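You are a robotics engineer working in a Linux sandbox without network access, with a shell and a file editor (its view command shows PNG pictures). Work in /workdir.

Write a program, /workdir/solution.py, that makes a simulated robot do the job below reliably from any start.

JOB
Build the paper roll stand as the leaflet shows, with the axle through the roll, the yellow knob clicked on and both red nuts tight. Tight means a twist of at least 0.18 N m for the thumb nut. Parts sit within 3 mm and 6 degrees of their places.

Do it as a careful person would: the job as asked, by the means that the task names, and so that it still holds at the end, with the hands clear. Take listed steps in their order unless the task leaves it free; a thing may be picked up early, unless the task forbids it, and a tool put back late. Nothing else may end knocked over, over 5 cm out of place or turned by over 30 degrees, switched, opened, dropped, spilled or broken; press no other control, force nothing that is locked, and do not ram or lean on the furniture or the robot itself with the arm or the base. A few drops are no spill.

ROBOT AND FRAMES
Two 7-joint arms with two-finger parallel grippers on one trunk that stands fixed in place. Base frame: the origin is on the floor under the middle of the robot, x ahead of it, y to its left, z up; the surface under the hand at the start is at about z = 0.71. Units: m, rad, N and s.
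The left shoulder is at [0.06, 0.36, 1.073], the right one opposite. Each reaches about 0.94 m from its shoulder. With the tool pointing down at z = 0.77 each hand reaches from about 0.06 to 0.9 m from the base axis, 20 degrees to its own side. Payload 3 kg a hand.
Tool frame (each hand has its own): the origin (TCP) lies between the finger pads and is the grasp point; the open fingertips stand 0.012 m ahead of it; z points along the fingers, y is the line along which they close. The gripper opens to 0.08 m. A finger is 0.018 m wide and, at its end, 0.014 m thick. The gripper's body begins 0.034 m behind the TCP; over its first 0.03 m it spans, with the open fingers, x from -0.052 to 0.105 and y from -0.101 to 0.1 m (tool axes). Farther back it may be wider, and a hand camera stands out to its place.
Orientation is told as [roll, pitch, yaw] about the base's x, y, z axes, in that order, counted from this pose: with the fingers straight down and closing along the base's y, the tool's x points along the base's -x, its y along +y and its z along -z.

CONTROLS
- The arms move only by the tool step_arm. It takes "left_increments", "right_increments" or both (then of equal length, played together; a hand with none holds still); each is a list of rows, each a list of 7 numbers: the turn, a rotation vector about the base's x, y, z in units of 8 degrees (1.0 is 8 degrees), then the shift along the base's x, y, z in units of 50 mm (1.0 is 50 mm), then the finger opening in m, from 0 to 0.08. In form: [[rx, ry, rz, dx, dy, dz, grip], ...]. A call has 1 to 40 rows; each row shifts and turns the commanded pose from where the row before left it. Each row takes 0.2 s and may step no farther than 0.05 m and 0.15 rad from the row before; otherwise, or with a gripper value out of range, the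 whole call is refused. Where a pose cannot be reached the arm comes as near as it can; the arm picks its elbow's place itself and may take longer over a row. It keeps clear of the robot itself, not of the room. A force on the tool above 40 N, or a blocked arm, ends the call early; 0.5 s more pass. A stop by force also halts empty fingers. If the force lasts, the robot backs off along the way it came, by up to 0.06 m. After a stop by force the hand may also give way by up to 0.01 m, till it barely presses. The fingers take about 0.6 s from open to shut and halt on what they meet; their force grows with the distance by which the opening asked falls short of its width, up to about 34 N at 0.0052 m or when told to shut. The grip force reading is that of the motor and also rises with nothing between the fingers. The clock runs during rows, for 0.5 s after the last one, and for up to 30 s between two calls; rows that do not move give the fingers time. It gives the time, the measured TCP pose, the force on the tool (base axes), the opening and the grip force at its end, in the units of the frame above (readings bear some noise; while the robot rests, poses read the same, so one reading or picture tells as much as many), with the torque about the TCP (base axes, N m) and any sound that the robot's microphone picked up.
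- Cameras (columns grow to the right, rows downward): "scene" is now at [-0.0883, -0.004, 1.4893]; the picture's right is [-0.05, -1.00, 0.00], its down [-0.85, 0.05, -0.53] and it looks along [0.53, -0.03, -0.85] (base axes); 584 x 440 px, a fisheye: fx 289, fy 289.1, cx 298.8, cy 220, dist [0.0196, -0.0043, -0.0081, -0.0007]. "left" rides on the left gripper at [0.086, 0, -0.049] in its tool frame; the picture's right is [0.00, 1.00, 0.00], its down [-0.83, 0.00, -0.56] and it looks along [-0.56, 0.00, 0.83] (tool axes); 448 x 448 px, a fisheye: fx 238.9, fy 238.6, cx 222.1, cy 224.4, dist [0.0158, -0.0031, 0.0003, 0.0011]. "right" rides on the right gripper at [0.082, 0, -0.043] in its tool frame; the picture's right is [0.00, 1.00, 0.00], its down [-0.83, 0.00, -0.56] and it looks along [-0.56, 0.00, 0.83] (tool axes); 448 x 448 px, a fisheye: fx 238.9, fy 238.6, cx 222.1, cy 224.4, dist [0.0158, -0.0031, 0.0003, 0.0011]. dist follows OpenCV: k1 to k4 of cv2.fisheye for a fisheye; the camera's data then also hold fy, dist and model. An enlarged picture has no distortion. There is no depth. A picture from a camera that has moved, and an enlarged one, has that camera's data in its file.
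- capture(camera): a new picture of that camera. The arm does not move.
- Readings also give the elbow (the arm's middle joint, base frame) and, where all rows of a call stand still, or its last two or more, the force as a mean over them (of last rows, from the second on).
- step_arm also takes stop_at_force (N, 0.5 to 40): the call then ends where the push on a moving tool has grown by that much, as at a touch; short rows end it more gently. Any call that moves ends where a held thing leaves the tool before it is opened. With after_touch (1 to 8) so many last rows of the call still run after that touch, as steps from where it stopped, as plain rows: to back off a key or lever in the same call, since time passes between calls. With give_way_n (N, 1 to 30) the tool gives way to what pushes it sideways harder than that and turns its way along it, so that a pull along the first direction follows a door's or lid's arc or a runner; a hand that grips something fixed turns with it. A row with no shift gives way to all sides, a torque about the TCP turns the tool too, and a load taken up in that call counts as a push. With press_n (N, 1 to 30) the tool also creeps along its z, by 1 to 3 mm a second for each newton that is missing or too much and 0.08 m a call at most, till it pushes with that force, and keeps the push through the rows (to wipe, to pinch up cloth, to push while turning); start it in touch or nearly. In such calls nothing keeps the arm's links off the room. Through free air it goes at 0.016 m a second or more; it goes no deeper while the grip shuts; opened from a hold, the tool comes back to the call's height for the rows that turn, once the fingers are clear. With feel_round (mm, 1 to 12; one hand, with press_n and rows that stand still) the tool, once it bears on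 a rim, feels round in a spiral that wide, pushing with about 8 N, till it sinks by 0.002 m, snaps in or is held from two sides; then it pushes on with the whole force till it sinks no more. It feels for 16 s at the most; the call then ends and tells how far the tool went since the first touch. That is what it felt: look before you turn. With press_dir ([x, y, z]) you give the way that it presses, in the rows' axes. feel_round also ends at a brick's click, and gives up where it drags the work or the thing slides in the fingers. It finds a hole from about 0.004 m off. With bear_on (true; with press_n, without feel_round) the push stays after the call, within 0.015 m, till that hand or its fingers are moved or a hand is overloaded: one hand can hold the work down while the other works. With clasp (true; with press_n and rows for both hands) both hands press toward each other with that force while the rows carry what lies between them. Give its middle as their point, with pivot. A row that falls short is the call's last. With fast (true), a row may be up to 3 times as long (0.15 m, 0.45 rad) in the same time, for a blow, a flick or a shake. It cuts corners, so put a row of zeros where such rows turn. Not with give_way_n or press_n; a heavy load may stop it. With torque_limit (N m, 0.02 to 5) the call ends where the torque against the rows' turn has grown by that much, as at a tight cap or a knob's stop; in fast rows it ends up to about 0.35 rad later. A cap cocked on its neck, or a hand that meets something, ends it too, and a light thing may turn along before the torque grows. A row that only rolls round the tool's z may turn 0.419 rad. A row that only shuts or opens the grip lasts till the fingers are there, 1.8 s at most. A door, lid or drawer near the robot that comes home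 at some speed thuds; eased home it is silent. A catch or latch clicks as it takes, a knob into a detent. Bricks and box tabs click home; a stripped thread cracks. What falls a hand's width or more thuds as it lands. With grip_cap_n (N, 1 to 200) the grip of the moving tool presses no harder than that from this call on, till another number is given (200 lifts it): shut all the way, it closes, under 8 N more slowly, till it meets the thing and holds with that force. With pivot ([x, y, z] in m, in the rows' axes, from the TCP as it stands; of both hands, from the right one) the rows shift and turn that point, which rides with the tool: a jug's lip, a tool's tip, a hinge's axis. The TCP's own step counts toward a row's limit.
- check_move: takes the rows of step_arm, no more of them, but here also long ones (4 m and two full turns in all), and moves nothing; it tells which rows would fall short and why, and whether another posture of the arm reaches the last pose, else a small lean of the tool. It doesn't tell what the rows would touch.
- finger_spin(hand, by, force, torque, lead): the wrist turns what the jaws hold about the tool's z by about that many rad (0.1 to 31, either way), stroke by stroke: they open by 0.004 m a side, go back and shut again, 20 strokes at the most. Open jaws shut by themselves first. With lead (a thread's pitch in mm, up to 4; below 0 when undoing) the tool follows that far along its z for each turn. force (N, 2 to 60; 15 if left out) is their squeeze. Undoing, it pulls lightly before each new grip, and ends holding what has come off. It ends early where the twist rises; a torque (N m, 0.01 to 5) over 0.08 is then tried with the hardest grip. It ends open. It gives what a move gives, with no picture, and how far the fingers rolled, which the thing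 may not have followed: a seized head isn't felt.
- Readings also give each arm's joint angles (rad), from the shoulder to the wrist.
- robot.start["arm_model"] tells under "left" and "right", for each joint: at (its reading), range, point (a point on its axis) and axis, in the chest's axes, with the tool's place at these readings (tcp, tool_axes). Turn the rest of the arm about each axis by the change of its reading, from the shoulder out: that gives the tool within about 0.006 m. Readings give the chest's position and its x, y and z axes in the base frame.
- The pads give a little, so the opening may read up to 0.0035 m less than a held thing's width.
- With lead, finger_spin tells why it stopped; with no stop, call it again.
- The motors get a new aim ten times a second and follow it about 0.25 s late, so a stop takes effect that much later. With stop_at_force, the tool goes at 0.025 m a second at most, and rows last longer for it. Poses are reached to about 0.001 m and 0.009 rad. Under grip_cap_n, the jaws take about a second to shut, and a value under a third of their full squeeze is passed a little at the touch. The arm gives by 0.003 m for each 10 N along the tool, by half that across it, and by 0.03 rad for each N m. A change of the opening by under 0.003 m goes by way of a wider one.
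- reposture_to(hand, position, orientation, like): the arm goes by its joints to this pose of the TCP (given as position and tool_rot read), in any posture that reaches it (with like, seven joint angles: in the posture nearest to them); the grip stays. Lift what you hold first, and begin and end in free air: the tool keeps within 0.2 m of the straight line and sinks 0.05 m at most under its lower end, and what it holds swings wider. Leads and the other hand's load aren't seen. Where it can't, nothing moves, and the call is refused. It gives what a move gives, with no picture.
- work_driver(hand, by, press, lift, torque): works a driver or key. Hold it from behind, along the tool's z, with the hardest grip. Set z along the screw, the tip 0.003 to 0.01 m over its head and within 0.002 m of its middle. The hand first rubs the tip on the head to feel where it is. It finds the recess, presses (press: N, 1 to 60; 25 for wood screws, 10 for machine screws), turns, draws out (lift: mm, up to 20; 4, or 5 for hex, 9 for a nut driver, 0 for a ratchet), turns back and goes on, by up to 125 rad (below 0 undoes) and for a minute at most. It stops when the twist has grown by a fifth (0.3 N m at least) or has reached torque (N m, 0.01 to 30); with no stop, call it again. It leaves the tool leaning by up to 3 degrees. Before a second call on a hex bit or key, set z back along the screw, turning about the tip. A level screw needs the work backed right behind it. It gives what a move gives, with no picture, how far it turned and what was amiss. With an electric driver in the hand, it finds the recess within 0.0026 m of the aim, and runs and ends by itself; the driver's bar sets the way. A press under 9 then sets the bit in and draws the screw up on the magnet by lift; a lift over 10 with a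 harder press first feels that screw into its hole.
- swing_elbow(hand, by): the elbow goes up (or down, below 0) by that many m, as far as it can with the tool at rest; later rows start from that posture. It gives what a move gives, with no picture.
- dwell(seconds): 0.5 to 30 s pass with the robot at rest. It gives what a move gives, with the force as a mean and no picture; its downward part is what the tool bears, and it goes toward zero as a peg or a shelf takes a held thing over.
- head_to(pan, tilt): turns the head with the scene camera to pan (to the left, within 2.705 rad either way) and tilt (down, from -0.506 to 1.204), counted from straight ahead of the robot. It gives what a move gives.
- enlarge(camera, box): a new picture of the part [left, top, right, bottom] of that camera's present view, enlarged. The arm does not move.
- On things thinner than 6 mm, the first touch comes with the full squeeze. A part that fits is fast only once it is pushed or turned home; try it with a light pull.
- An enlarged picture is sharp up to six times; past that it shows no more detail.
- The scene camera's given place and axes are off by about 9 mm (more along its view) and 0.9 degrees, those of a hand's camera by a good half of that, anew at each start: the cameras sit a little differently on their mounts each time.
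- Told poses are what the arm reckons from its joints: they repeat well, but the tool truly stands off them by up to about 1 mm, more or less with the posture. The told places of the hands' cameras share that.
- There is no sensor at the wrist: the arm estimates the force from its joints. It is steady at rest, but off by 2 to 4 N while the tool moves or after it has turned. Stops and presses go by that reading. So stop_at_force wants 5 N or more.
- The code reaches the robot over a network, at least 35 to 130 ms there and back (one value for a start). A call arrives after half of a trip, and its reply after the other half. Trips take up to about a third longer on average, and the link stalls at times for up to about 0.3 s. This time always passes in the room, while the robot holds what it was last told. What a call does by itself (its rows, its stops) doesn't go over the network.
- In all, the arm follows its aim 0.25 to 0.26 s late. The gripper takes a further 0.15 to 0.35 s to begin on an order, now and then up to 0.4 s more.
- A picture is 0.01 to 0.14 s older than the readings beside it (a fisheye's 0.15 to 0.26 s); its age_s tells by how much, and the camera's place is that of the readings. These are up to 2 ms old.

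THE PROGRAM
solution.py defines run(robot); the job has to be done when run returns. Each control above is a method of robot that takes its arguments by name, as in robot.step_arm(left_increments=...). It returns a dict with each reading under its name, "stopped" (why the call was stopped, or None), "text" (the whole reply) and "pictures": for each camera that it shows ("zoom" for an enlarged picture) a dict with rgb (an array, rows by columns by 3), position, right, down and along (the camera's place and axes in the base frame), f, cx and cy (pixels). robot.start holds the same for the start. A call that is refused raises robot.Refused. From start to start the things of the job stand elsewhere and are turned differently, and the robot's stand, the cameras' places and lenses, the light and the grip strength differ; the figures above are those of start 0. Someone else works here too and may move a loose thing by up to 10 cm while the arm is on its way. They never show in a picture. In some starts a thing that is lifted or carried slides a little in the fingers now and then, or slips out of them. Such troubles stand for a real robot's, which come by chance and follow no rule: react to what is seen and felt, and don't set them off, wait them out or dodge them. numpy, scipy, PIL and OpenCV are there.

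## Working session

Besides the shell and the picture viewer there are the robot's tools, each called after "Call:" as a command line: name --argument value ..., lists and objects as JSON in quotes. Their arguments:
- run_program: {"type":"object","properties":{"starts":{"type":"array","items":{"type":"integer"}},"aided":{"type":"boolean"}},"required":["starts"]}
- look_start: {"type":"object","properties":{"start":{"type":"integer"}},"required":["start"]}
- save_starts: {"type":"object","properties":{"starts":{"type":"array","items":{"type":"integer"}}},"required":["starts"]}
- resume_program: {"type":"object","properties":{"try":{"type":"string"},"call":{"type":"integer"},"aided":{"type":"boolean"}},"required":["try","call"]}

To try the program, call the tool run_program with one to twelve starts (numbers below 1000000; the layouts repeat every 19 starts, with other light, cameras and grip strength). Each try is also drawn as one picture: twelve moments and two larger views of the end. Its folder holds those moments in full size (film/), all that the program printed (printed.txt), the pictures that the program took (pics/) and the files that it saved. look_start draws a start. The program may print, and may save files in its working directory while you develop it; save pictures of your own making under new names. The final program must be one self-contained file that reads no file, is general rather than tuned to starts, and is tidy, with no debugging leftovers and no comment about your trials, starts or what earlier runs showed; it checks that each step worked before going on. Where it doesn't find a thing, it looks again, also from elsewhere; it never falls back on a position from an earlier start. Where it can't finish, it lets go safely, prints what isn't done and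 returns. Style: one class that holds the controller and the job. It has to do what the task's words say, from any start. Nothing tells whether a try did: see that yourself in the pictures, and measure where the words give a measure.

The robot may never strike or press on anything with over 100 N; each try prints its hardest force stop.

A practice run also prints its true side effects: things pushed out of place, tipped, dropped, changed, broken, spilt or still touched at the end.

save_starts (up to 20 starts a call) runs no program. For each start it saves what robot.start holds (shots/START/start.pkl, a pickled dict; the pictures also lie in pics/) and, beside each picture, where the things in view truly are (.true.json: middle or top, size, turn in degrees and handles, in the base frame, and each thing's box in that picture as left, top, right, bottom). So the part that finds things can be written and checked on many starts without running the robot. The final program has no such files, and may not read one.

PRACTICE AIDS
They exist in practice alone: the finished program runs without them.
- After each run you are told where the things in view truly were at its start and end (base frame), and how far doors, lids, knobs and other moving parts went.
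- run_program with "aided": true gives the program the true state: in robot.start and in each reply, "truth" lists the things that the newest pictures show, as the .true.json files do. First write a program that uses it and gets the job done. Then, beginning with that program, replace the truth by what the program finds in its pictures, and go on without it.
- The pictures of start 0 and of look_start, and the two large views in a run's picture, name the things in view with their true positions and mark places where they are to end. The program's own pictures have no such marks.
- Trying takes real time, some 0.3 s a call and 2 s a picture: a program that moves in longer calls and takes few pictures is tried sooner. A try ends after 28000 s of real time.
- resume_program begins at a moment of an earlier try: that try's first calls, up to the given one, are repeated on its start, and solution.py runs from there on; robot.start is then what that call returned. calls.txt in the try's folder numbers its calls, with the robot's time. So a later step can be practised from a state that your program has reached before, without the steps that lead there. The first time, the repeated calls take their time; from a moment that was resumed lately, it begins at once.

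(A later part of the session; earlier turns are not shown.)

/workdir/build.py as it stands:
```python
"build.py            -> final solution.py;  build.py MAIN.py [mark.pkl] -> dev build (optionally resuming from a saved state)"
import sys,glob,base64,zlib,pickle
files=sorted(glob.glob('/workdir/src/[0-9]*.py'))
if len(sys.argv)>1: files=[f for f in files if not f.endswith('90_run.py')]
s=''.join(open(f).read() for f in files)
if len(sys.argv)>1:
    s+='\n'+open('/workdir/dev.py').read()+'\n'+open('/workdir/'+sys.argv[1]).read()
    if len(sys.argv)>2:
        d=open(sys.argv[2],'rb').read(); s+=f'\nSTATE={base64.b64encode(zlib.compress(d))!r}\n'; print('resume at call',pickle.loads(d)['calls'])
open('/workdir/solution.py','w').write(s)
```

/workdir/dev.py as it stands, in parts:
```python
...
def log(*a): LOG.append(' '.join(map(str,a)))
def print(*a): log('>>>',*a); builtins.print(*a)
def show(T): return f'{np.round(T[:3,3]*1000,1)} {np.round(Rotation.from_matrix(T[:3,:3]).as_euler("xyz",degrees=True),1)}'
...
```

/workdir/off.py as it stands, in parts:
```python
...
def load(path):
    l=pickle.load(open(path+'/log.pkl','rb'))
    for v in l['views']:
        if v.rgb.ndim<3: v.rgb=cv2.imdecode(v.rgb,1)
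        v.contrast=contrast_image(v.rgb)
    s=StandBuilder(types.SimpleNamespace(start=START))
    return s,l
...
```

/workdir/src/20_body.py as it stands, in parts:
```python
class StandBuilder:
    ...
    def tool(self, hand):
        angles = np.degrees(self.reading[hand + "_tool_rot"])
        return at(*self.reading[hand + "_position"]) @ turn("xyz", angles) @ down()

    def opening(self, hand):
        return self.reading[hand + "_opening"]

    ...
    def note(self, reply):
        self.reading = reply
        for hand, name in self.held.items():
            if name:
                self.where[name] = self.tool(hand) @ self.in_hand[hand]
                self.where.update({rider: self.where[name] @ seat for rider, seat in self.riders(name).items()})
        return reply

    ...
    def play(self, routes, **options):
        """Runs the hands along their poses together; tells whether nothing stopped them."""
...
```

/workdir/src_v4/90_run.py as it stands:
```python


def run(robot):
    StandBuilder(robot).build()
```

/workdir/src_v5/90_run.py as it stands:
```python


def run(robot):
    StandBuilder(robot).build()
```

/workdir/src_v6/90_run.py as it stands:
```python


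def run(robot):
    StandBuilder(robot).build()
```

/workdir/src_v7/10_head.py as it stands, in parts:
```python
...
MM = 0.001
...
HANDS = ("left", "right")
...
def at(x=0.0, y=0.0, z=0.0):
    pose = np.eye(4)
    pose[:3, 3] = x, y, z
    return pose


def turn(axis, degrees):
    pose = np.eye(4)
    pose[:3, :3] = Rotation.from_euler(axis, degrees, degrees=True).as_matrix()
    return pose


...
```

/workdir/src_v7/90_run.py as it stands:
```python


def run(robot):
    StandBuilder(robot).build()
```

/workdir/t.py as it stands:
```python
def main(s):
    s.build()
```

```bash
cd /workdir && cat t_pry3.py; echo ------; cat t_pry2.py | head -60; ls runs | tail -30; cat runs/055*/log.txt | head -30 | cut -c1-220
```

```text
def main(s):
    h='right'
    def st(tag):
        r=s.reading; p=s.robot.capture(camera=h)
        log(tag,round(s.tool(h)[2,3]*1000,1),'F',np.array(r[h+'_contact_force']),'T',np.array(r[h+'_wrist_torque']),'o',s.opening(h),r.get('heard'),*[(round(t['centre'][1]*1000),round(t['centre'][2]*1000),t['tilt'],t['yaw']) for t in p.get('truth',[]) if 'knob' in t['name'] or 'small' in t['name']])
    K=s.where['knob'][:3,3]; base=at(z=0.002)@s.aim[h]
    for ang in (0,6,12,16,20,24,28,24,18,12,6,0,-6,-12,-16,-20,-24,-18,-12,-6,0,6,12,18,24,18,12,6,0):
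        g=at(*K)@turn('x',ang)@at(*-K)@base
        ok=s.play({h:[g]*3}); st(f'tilt {ang}')
        if not ok: break
------
def main(s):
    h='right'
    def st(tag,pic=True):
        r=s.reading; p=s.robot.capture(camera=h) if pic else {}
        log(tag,round(s.tool(h)[2,3]*1000,1),'F',np.array(r[h+'_contact_force']),'T',np.array(r[h+'_wrist_torque']),'o',s.opening(h),'L',np.array(r['left_contact_force']),*[(round(t['centre'][0]*1000),round(t['centre'][1]*1000),round(t['centre'][2]*1000),t['tilt'],t['yaw']) for t in p.get('truth',[]) if 'knob' in t['name'] or 'small' in t['name']])
    K=s.where['knob'][:3,3].copy(); grip=s.aim[h]; s.held[h]=None
    s.press('left',25,2,bear_on=True,press_dir=[0,-.1,-1]); st('pressed')
    for i in range(44):
        sign=(1,-1)[i%2]
        k=K+[0,-sign*.012,0]
        def P(z,ang): return at(z=z)@at(*k)@turn('x',ang*sign)@at(*-k)@grip
        ok=s.play({h:[0.0,grip,P(.001,4),P(.001,8),P(.001,12),P(.001,16),P(.001,16)]}); st(f'rock {sign}',i%4>1)
        if not ok or s.opening(h)<.0275 and i>3: st('end'); break
        if not s.play({h:[0.036,P(.001,8),grip]}): break
049_start38
049_start40
049_start41
049_start42
049_start43
049_start44
049_start45
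049_start48
049_start49
049_start52
049_start53
049_start55
050_start41
051_start18
052_start41
053_start41
054_start41
055_start18
056_start57
056_start58
056_start59
056_start60
056_start61
056_start63
056_start65
056_start66
056_start68
056_start69
056_start71
056_start72
 #67 t=122 step_arm {'press_n': 25, 'bear_on': True, 'press_dir': [0, -0.1, -1]} l [ 461.  -286.9  739.6] F[-6.4  8.3 23.2] T[0.24 0.1  0.09] o0.0 
pressed 735.2 F [ 2.6 -1.1 -0.3] T [-0.25  0.04  0.09] o 0.0273 L [-6.4  8.3 23.2] (320, -381, 726, 0, 176.0) (432, -345, 715, 0, -94.0)
rock 1 739.2 F [3.9 2.7 0. ] T [-0.46  0.19  0.19] o 0.0281 L [-7.8  8.  24.8]
rock -1 739.2 F [ 2.3 -8.1  2. ] T [ 0.14  0.07 -0.07] o 0.0281 L [-5.3  5.7 23.5]
rock 1 738.9 F [ 3.9  6.7 -0.8] T [-0.64  0.03 -0.02] o 0.0283 L [-3.7  3.5 24.6] (321, -381, 726, 0, 175.0) (432, -347, 715, 0, -95.0)
rock -1 739.2 F [ 1.  -6.5  1.1] T [ 0.04  0.05 -0.14] o 0.0283 L [-3.3  4.9 24.2] (320, -380, 726, 0, 175.0) (432, -346, 715, 0, -96.0)
rock 1 738.8 F [ 4.3  8.5 -1.2] T [-0.45  0.25  0.13] o 0.0284 L [-2.5  1.3 24. ]
rock -1 739.2 F [ 1.7 -5.   0.5] T [ 0.19 -0.01 -0.24] o 0.0283 L [-4.2  3.9 25.9]
rock 1 738.7 F [ 5.  11.  -0.7] T [-0.61  0.05  0.22] o 0.0283 L [-0.8 -0.7 24.2] (320, -381, 726, 0, 175.0) (432, -347, 715, 0, -95.0)
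rock -1 739.3 F [ 0.9 -8.7  1.1] T [ 0.15  0.09 -0.17] o 0.0283 L [-1.5  2.9 24.6] (320, -380, 726, 0, 174.0) (432, -347, 715, 0, -96.0)
rock 1 738.5 F [ 3.5  7.9 -0.5] T [-0.33  0.06  0.37] o 0.0284 L [-0.8 -0.9 24.5]
rock -1 739.1 F [ 2.5 -4.9  0.8] T [ 0.21  0.13 -0.2 ] o 0.0284 L [-1.8  1.  24.6]
rock 1 738.5 F [ 2.5  8.2 -0.8] T [-0.12  0.28  0.26] o 0.0284 L [-1.3  0.1 24.2] (319, -381, 726, 0, 174.0) (432, -348, 715, 0, -96.0)
rock -1 739.2 F [-1.4 -3.6  0.9] T [ 0.12  0.11 -0.17] o 0.0284 L [-4.4  1.8 25.1] (319, -379, 727, 0, 174.0) (431, -347, 715, 0, -96.0)
rock 1 738.6 F [ 3.   8.1 -2.6] T [-0.27  0.08  0.23] o 0.0284 L [-1.6 -1.8 24.5]
rock -1 739.1 F [ 1.9 -3.4 -1.3] T [ 0.29  0.12 -0.07] o 0.0286 L [-2.6 -0.8 25. ]
rock 1 738.7 F [ 3.2  8.4 -1.1] T [-0.55 -0.09  0.02] o 0.0286 L [-1.7 -1.8 24. ] (319, -381, 727, 0, 174.0) (432, -348, 715, 0, -96.0)
rock -1 738.9 F [-1.1 -4.   0.8] T [ 0.18  0.3  -0.24] o 0.0286 L [-2.9  0.5 24.1] (319, -379, 727, 0, 174.0) (431, -347, 715, 0, -96.0)
rock 1 738.5 F [ 6.4  7.7 -1.8] T [-0.42  0.19  0.11] o 0.0286 L [-2.1 -1.1 23.7]
rock -1 739.0 F [-1.  -6.4  1.5] T [ 0.58  0.25 -0.12] o 0.0286 L [-4.4  2.  26.1]
rock 1 738.5 F [ 3.6  6.7 -0.4] T [-0.17  0.21  0.06] o 0.0286 L [-1.2 -4.  25.8] (319, -381, 727, 1, 174.0) (432, -348, 715, 0, -96.0)
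rock -1 738.5 F [ 1.4 -4.7 -0.6] T [ 0.39  0.1  -0.17] o 0.0287 L [-3.5  1.4 25.1] (318, -379, 727, 0, 174.0) (431, -347, 715, 0, -96.0)
rock 1 738.5 F [ 2.1 10.5 -0.6] T [-0.62 -0.05  0.27] o 0.0286 L [-0.9 -4.1 25.1]
rock -1 738.6 F [ 0.1 -4.5  0.9] T [ 0.35  0.06 -0.09] o 0.0287 L [-1.4  0.8 25.3]
rock 1 738.5 F [ 6.4  7.7 -2.1] T [-0.46  0.39  0.23] o 0.0287 L [-1.2 -3.1 23.7] (319, -381, 727, 1, 174.0) (432, -349, 715, 0, -96.0)
rock -1 739.1 F [-0.3 -5.5  1.6] T [ 0.58  0.16 -0.09] o 0.0288 L [-2.4  0.5 26.9] (318, -379, 728, 0, 174.0) (431, -347, 715, 0, -96.0)
rock 1 738.5 F [3.7 9.9 1. ] T [-0.64  0.01  0.22] o 0.0287 L [-2.5 -0.3 26.1]
rock -1 738.5 F [ 2.7 -3.9  1.4] T [ 0.47  0.24 -0.27] o 0.0288 L [-1.8 -1.  24.3]
rock 1 738.2 F [ 6.9 12.2 -0.5] T [-0.47  0.15  0.23] o 0.0287 L [-3.1 -3.  24. ] (319, -381, 728, 1, 174.0) (431, -348, 715, 0, -96.0)
rock -1 738.7 F [ 2.4 -5.4 -0.5] T [ 0.37  0.17 -0.27] o 0.0288 L [-2.4 -2.4 24.9] (318, -378, 728, 0, 173.0) (431, -347, 715, 0, -97.0)
```

```bash
cd /workdir && cat shots/18/pics/*right*.true.json | python3 -c "
import json,sys
d=json.load(sys.stdin)
print(type(d))
for t in (d if isinstance(d,list) else d.get('things',d)): print(t)
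" | cut -c1-300 | head -30; sed -n 1,200p runs/039_start18/log.txt | grep -n "knob\|#5[0-9]\|#6[0-9]" | cut -c1-240 | head -30
```

```text
<class 'dict'>
{'name': 'roll stand board', 'centre': [0.405, -0.039, 0.731], 'size': [0.3, 0.15, 0.042], 'yaw': 87.0, 'tilt': 0, 'foot_top_z': [0.71, 0.752], 'box': [254, 27, 478, 190]}
{'name': 'forked side piece', 'centre': [0.471, -0.302, 0.72], 'size': [0.012, 0.054, 0.109], 'yaw': 9.0, 'tilt': 90, 'foot_top_z': [0.714, 0.726], 'box': [148, 107, 199, 195]}
{'name': 'forked side piece', 'centre': [0.468, -0.392, 0.72], 'size': [0.012, 0.054, 0.109], 'yaw': 10.0, 'tilt': 90, 'foot_top_z': [0.714, 0.726], 'box': [80, 109, 137, 195]}
{'name': 'wooden axle', 'centre': [0.39, 0.349, 0.729], 'size': [0.028, 0.028, 0.281], 'yaw': 171.0, 'tilt': 90, 'foot_top_z': [0.713, 0.745], 'box': [480, 122, 489, 137]}
{'name': 'drawing paper roll', 'centre': [0.457, 0.339, 0.742], 'size': [0.056, 0.056, 0.21], 'yaw': 171.0, 'tilt': 90, 'foot_top_z': [0.712, 0.772], 'box': [469, 149, 497, 196]}
{'name': 'pen ledge', 'centre': [0.547, 0.325, 0.729], 'size': [0.27, 0.058, 0.016], 'yaw': -99.0, 'tilt': 0, 'foot_top_z': [0.721, 0.737], 'box': [442, 188, 498, 236]}
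{'name': 'paper clamp bar', 'centre': [0.341, 0.357, 0.726], 'size': [0.28, 0.022, 0.01], 'yaw': -99.0, 'tilt': 0, 'foot_top_z': [0.721, 0.731]}
{'name': 'thumb nut', 'centre': [0.263, 0.028, 0.718], 'size': [0.028, 0.028, 0.016], 'yaw': 34.0, 'tilt': 0, 'foot_top_z': [0.71, 0.726], 'box': [404, 10, 444, 51]}
{'name': 'thumb nut', 'centre': [0.281, -0.305, 0.718], 'size': [0.028, 0.028, 0.016], 'yaw': 98.0, 'tilt': 0, 'foot_top_z': [0.71, 0.726], 'box': [148, -14, 181, 14]}
{'name': 'axle knob', 'centre': [0.32, -0.38, 0.725], 'size': [0.028, 0.028, 0.021], 'yaw': 176.0, 'tilt': 0, 'foot_top_z': [0.715, 0.736], 'box': [83, 23, 122, 57]}
{'name': 'small black parts tray', 'centre': [0.431, -0.344, 0.715], 'size': [0.21, 0.22, 0.011], 'yaw': -94.0, 'tilt': 0, 'foot_top_z': [0.71, 0.721], 'box': [35, 23, 235, 210]}
{'name': 'pine green marker cap', 'centre': [0.737, -0.341, 0.826], 'size': [0.012, 0.013, 0.03], 'yaw': -74.0, 'tilt': 21, 'foot_top_z': [0.81, 0.843], 'box': [156, 333, 166, 351]}
{'name': 'salmon marker cap', 'centre': [0.749, -0.33, 0.829], 'size': [0.012, 0.013, 0.03], 'yaw': -101.0, 'tilt': 16, 'foot_top_z': [0.813, 0.845], 'box': [164, 338, 173, 356]}
{'name': 'emerald green marker cap', 'centre': [0.683, -0.197, 0.716], 'size': [0.012, 0.013, 0.03], 'yaw': -77.0, 'tilt': 90, 'foot_top_z': [0.71, 0.722], 'box': [238, 268, 257, 277]}
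{'name': 'lilac marker cap', 'centre': [0.735, -0.381, 0.82], 'size': [0.012, 0.013, 0.03], 'yaw': 26.0, 'tilt': 29, 'foot_top_z': [0.804, 0.836], 'box': [133, 328, 146, 344]}
{'name': 'yellow marker cap', 'centre': [0.762, -0.322, 0.825], 'size': [0.012, 0.013, 0.03], 'yaw': -96.0, 'tilt': 23, 'foot_top_z': [0.809, 0.841], 'box': [171, 340, 180, 357]}
1: meas 1-1 #54 knob 0.83 [0.3 1.4 1.7] [-0.4  0.4 -0. ]
2: meas 2-2 #56 knob 0.83 [0.  0.1 0.1] [ 0.1 -0.1  0. ]
3: #58 t=106 step_arm {'stop_at_force': 9} r [ 320.9 -378.8  731. ] F[ 0.  -2.9  0.3] T[0.37 0.11 0.14] o38.6 
7: #62 check: left hand  (row 25: the arm would meet the other arm; short by 0.032 m and 0.0 rad; no clear posture reaches the last pose from here; it does with the tool turne
8: #63 check: left hand  (row 24: the arm would meet the other arm; short by 0.021 m and 0.0 rad; no clear posture reaches the last pose from here; it does with the tool turne
9: #64 check: left hand  (row 23: the arm would meet the other arm; short by 0.016 m and 0.0 rad; no clear posture reaches the last pose from here; it does with the tool turne
10: #65 check: left hand  (row 24: the arm would meet the other arm; short by 0.02 m and 0.0 rad; no clear posture reaches the last pose from here; it does with the tool turned
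12: #68 t=119 step_arm {'stop_at_force': 8} l [ 345.4 -298.9  728.8] F[-0.5 -1.   0.1] T[-0.03  0.01  0.11] o0.0 stopped in row 12 (left hand): the force on the tool changed by as much as was asked; the commanded pose now lies on the row's 
```

```bash
cd /workdir && sed -n 48,64p runs/039_start18/calls.txt | cut -c1-200; ls runs/039_start18 runs/033_start18 | grep -v fit | head -40; head -8 runs/039_start18/log.txt | cut -c1-250
```

```text
48 89.6 s check_move
49 92.4 s step_arm
50 94.2 s step_arm
51 94.5 s check_move
52 94.7 s check_move
53 100.5 s step_arm
54 100.6 s enlarge
55 102.3 s step_arm
56 102.4 s enlarge
57 103.2 s step_arm
58 105.5 s step_arm
59 107.1 s step_arm
60 107.2 s capture
61 109.0 s step_arm
62 109.3 s check_move
63 109.4 s check_move
64 109.5 s check_move
runs/033_start18:
calls.txt
film
film.png
log.pkl
log.txt
mark_1.pkl
pics
printed.txt
solution.py

runs/039_start18:
calls.txt
film
film.png
log.pkl
log.txt
mark_touch.pkl
pics
printed.txt
solution.py
 meas 1-1 #54 knob 0.83 [0.3 1.4 1.7] [-0.4  0.4 -0. ]
 meas 2-2 #56 knob 0.83 [0.  0.1 0.1] [ 0.1 -0.1  0. ]
 #58 t=106 step_arm {'stop_at_force': 9} r [ 320.9 -378.8  731. ] F[ 0.  -2.9  0.3] T[0.37 0.11 0.14] o38.6 
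taken 731.1 F [-0.9 -3.2  0.3] T [0.34 0.14 0.13] o 0.0269 L 1061.1 [-0.5  0.7 -1.4] None [([0.321, -0.38, 0.725], 0, 176.0), ([0.432, -0.344, 0.715], 0, -94.0)]
[ 320.7 -378.9  731.1] [180.    9.7 -79.7] [0.527, 0.407, -0.361, 2.796, 1.691, 0.312, -3.255] [0.244, -0.287, 1.3331]
[-30, -30, -29, -16, -16, -14, -16, -15, -7, -7, -7, -5, -7, -5, -3, -5, -5, -5, -4, -5, -5]
 #62 check: left hand  (row 25: the arm would meet the other arm; short by 0.032 m and 0.0 rad; no clear posture reaches the last pose from here; it does with the tool turne
 #63 check: left hand  (row 24: the arm would meet the other arm; short by 0.021 m and 0.0 rad; no clear posture reaches the last pose from here; it does with the tool turne
```

```bash
cd /workdir && cat > t_pry4.py <<'E'
def main(s):
    h='right'
    s.note(s.robot.dwell(seconds=0.5)); s.aim={k:s.tool(k) for k in HANDS}; s.grip[h]=0.0
    def st(tag):
        r=s.reading; p=s.robot.capture(camera=h)
        log(tag,show(s.tool(h)),'F',np.array(r[h+'_contact_force']),'T',np.array(r[h+'_wrist_torque']),'o',s.opening(h),r.get('heard'),*[(np.round(np.array(t['centre'])*1000).tolist(),t['tilt'],t['yaw']) for t in p.get('truth',[]) if 'knob' in t['name'] or 'small' in t['name']])
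    P=np.array([.3345,-.381,.715]); base=s.aim[h]; st('start')
    for ang,z in ((0,-2),(4,-2),(8,-2.5),(12,-2.5),(16,-2.5),(20,-2.5),(24,-2.5),(28,-2.5),(32,-2.5),(32,0),(32,4),(32,8)):
        g=at(z=z*MM)@at(*P)@turn('y',ang)@at(*-P)@base
        ok=s.play({h:[g]*3}); st(f'tilt {ang} {z}')
        if not ok: break
E
python3 build.py t_pry4.py runs/033_start18/mark_1.pkl
```

```text
resume at call 49
```

Call:
resume_program --try "039_start18" --call 59 --aided true

```text
start 18: the program ran to its end; ended at 123 s after 23 calls; force stops 0; side effects: roll knob is still touched; roll cheek1 is still touched; picture: runs/057_start18/film.png
truly, at the start (base frame, m): roll stand board middle [0.405, -0.039, 0.731], turned 87.0 degrees; forked side piece middle [0.471, -0.302, 0.72], turned 9.0 degrees; forked side piece middle [0.468, -0.392, 0.72], turned 10.0 degrees; wooden axle middle [0.39, 0.349, 0.729], turned 171.0 degrees; drawing paper roll middle [0.457, 0.339, 0.742], turned 171.0 degrees; pen ledge middle [0.547, 0.325, 0.729], turned -99.0 degrees; paper clamp bar middle [0.341, 0.357, 0.726], turned -99.0 degrees; thumb nut middle [0.263, 0.028, 0.718], turned 34.0 degrees; thumb nut middle [0.281, -0.305, 0.718], turned 98.0 degrees; axle knob middle [0.32, -0.38, 0.725], turned 176.0 degrees; small black parts tray middle [0.431, -0.344, 0.715], turned -94.0 degrees; pine green marker cap middle [0.737, -0.341, 0.826], turned -74.0 degrees; salmon marker cap middle [0.749, -0.33, 0.829], turned -101.0 degrees; emerald green marker cap middle [0.683, -0.197, 0.716], turned -77.0 degrees; lilac marker cap middle [0.735, -0.381, 0.82], turned 26.0 degrees; yellow marker cap middle [0.762, -0.322, 0.825], turned -96.0 degrees
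truly, at the end (base frame, m): roll stand board middle [0.405, -0.039, 0.731], turned 87.0 degrees; forked side piece middle [0.471, -0.301, 0.72], turned 21.0 degrees; forked side piece middle [0.472, -0.391, 0.72], turned 21.0 degrees; wooden axle middle [0.39, 0.349, 0.729], turned 171.0 degrees; drawing paper roll middle [0.457, 0.339, 0.742], turned 171.0 degrees; pen ledge middle [0.547, 0.325, 0.729], turned -99.0 degrees; paper clamp bar middle [0.341, 0.357, 0.726], turned -99.0 degrees; thumb nut middle [0.263, 0.028, 0.718], turned 34.0 degrees; thumb nut middle [0.281, -0.305, 0.718], turned 98.0 degrees; axle knob middle [0.32, -0.38, 0.725], turned 176.0 degrees; small black parts tray middle [0.431, -0.343, 0.715], turned -94.0 degrees; emerald green marker middle [0.695, -0.251, 0.716], turned -79.0 degrees; emerald green marker cap middle [0.683, -0.197, 0.716], turned -77.0 degrees; rose pink marker middle [0.708, -0.243, 0.716], turned -77.0 degrees; lilac marker cap middle [0.735, -0.381, 0.82], turned 26.0 degrees; peach marker middle [0.725, -0.261, 0.716], turned -79.0 degrees
Traceback (most recent call last):
  File "solution.py", line 1809, in run
    try: main(s)
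         ~~~~^^^
  File "solution.py", line 1822, in main
    ok=s.play({h:[g]*3}); st(f'tilt {ang} {z}')
  File "solution.py", line 456, in play
    raise RuntimeError("a part slipped out of the fingers")
RuntimeError: a part slipped out of the fingers
```

```bash
cd /workdir && cat runs/057_start18/log.txt | cut -c1-330
```

```text
 #50 t=108 dwell {'seconds': 0.5} 
start [ 320.7 -379.   731. ] [180.    9.7 -79.7] F [-0.9 -3.2  0.4] T [0.35 0.13 0.12] o 0.0269 None ([321.0, -380.0, 725.0], 0, 176.0) ([432.0, -344.0, 715.0], 0, -94.0)
tilt 0 -2 [ 320.7 -379.   730.9] [180.    9.7 -79.7] F [-1.1 -2.8  6.8] T [0.35 0.13 0.11] o 0.0269 None ([321.0, -380.0, 725.0], 0, 176.0) ([432.0, -344.0, 715.0], 0, -94.0)
tilt 4 -2 [ 321.9 -379.2  731. ] [176.7  10.  -80.3] F [-0.8 -0.9  0.7] T [ 0.17 -0.2   0.06] o 0.0272 None ([322.0, -380.0, 725.0], 1, 176.0) ([433.0, -344.0, 715.0], 0, -94.0)
tilt 8 -2.5 [ 323.4 -379.   731.8] [173.   10.4 -81. ] F [-2.3 -1.7  2.4] T [ 0.11 -0.69  0.09] o 0.0277 None ([323.0, -380.0, 727.0], 2, 176.0) ([434.0, -344.0, 716.0], 0, -94.0)
tilt 12 -2.5 [ 325.2 -379.4  733.1] [169.2  11.1 -81.6] F [0.5 0.  1.5] T [ 0.   -0.88  0.13] o 0.0284 None ([324.0, -380.0, 726.0], 2, 176.0) ([435.0, -344.0, 716.0], 0, -94.0)
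tilt 16 -2.5 [ 326.2 -379.2  734.3] [165.4  11.7 -82.5] F [1.7 2.  6. ] T [ 0.04 -0.88  0.28] o 0.0288 None ([324.0, -380.0, 725.0], 1, 176.0) ([435.0, -344.0, 715.0], 0, -94.0)
tilt 20 -2.5 [ 327.4 -379.4  736.3] [161.   12.4 -83.4] F [-0.9  0.4 11.2] T [ 0.03 -0.67  0.25] o 0.0288 None ([324.0, -380.0, 726.0], 2, 176.0) ([435.0, -344.0, 715.0], 0, -94.0)
tilt 24 -2.5 [ 328.9 -379.3  737.6] [157.1  12.8 -84.2] F [-2.1 -1.1 15.5] T [-0.02 -0.71  0.16] o 0.0288 None ([324.0, -380.0, 726.0], 2, 176.0) ([435.0, -344.0, 715.0], 0, -94.0)
tilt 28 -2.5 [ 330.2 -379.5  739.2] [153.3  13.  -84.9] F [-4.8 -1.6 21.4] T [-0.12 -0.98  0.04] o 0.028 None ([324.0, -380.0, 726.0], 1, 176.0) ([435.0, -344.0, 715.0], 0, -94.0)
tilt 32 -2.5 [ 333.2 -379.8  742.5] [151.2  12.8 -85.4] F [-5.1 -3.9 33.7] T [-0.1  -2.34  0.06] o 0.0228 None ([324.0, -380.0, 725.0], 1, 176.0) ([435.0, -344.0, 715.0], 0, -94.0)
tilt 32 0 [ 335.  -379.2  743.3] [150.8  12.8 -85.7] F [ 1.1 -2.9 24.8] T [ 0.03 -1.92 -0.02] o 0.0188 None ([324.0, -380.0, 725.0], 1, 176.0) ([435.0, -344.0, 715.0], 0, -94.0)
 #72 t=123 step_arm {} r [ 336.1 -379.2  747.5] F[ 2.2 -1.8  2.3] T[ 0.21  0.24 -0.07] o0.0 stopped in row 3 (right hand): the held thing left the tool; the commanded pose is now the measured one
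>>> Traceback (most recent call last):
  File "solution.py", line 1809, in run
    try: main(s)
         ~~~~^^^
  File "solution.py", line 1822, in main
    ok=s.play({h:[g]*3}); st(f'tilt {ang} {z}')
  File "solution.py", line 456, in play
    raise RuntimeError("a part slipped out of the fingers")
RuntimeError: a part slipped out of the fingers

max rss 84 MB, cpu 0 s
```

View /workdir/runs/057_start18/film.png

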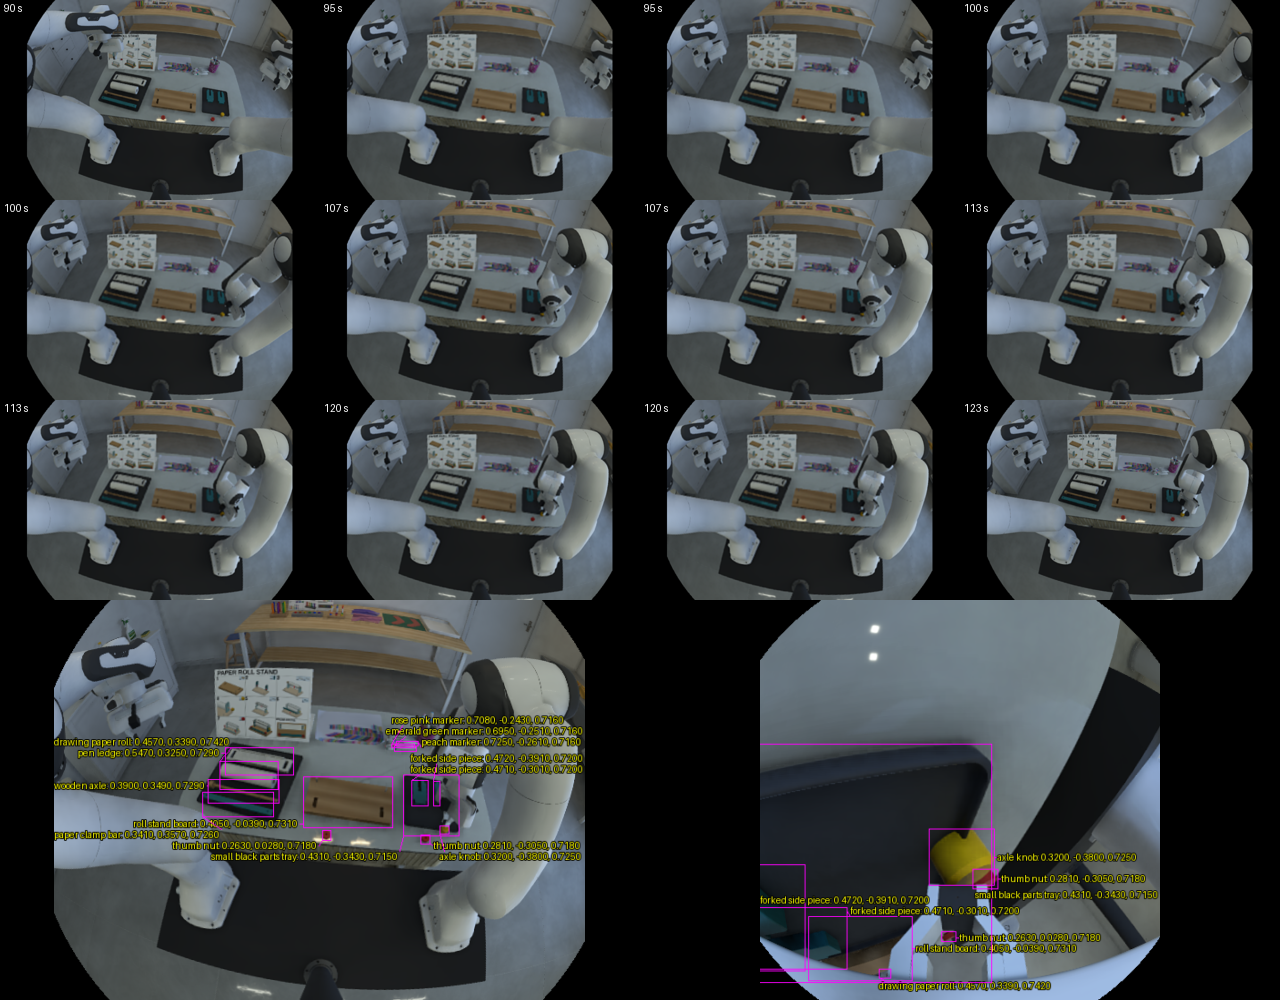

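```bash
cd /workdir
python3 build.py t.py && python3 -c "import ast;ast.parse(open('solution.py').read())" && cp -r src src_v8
```

```text
(no output)
```

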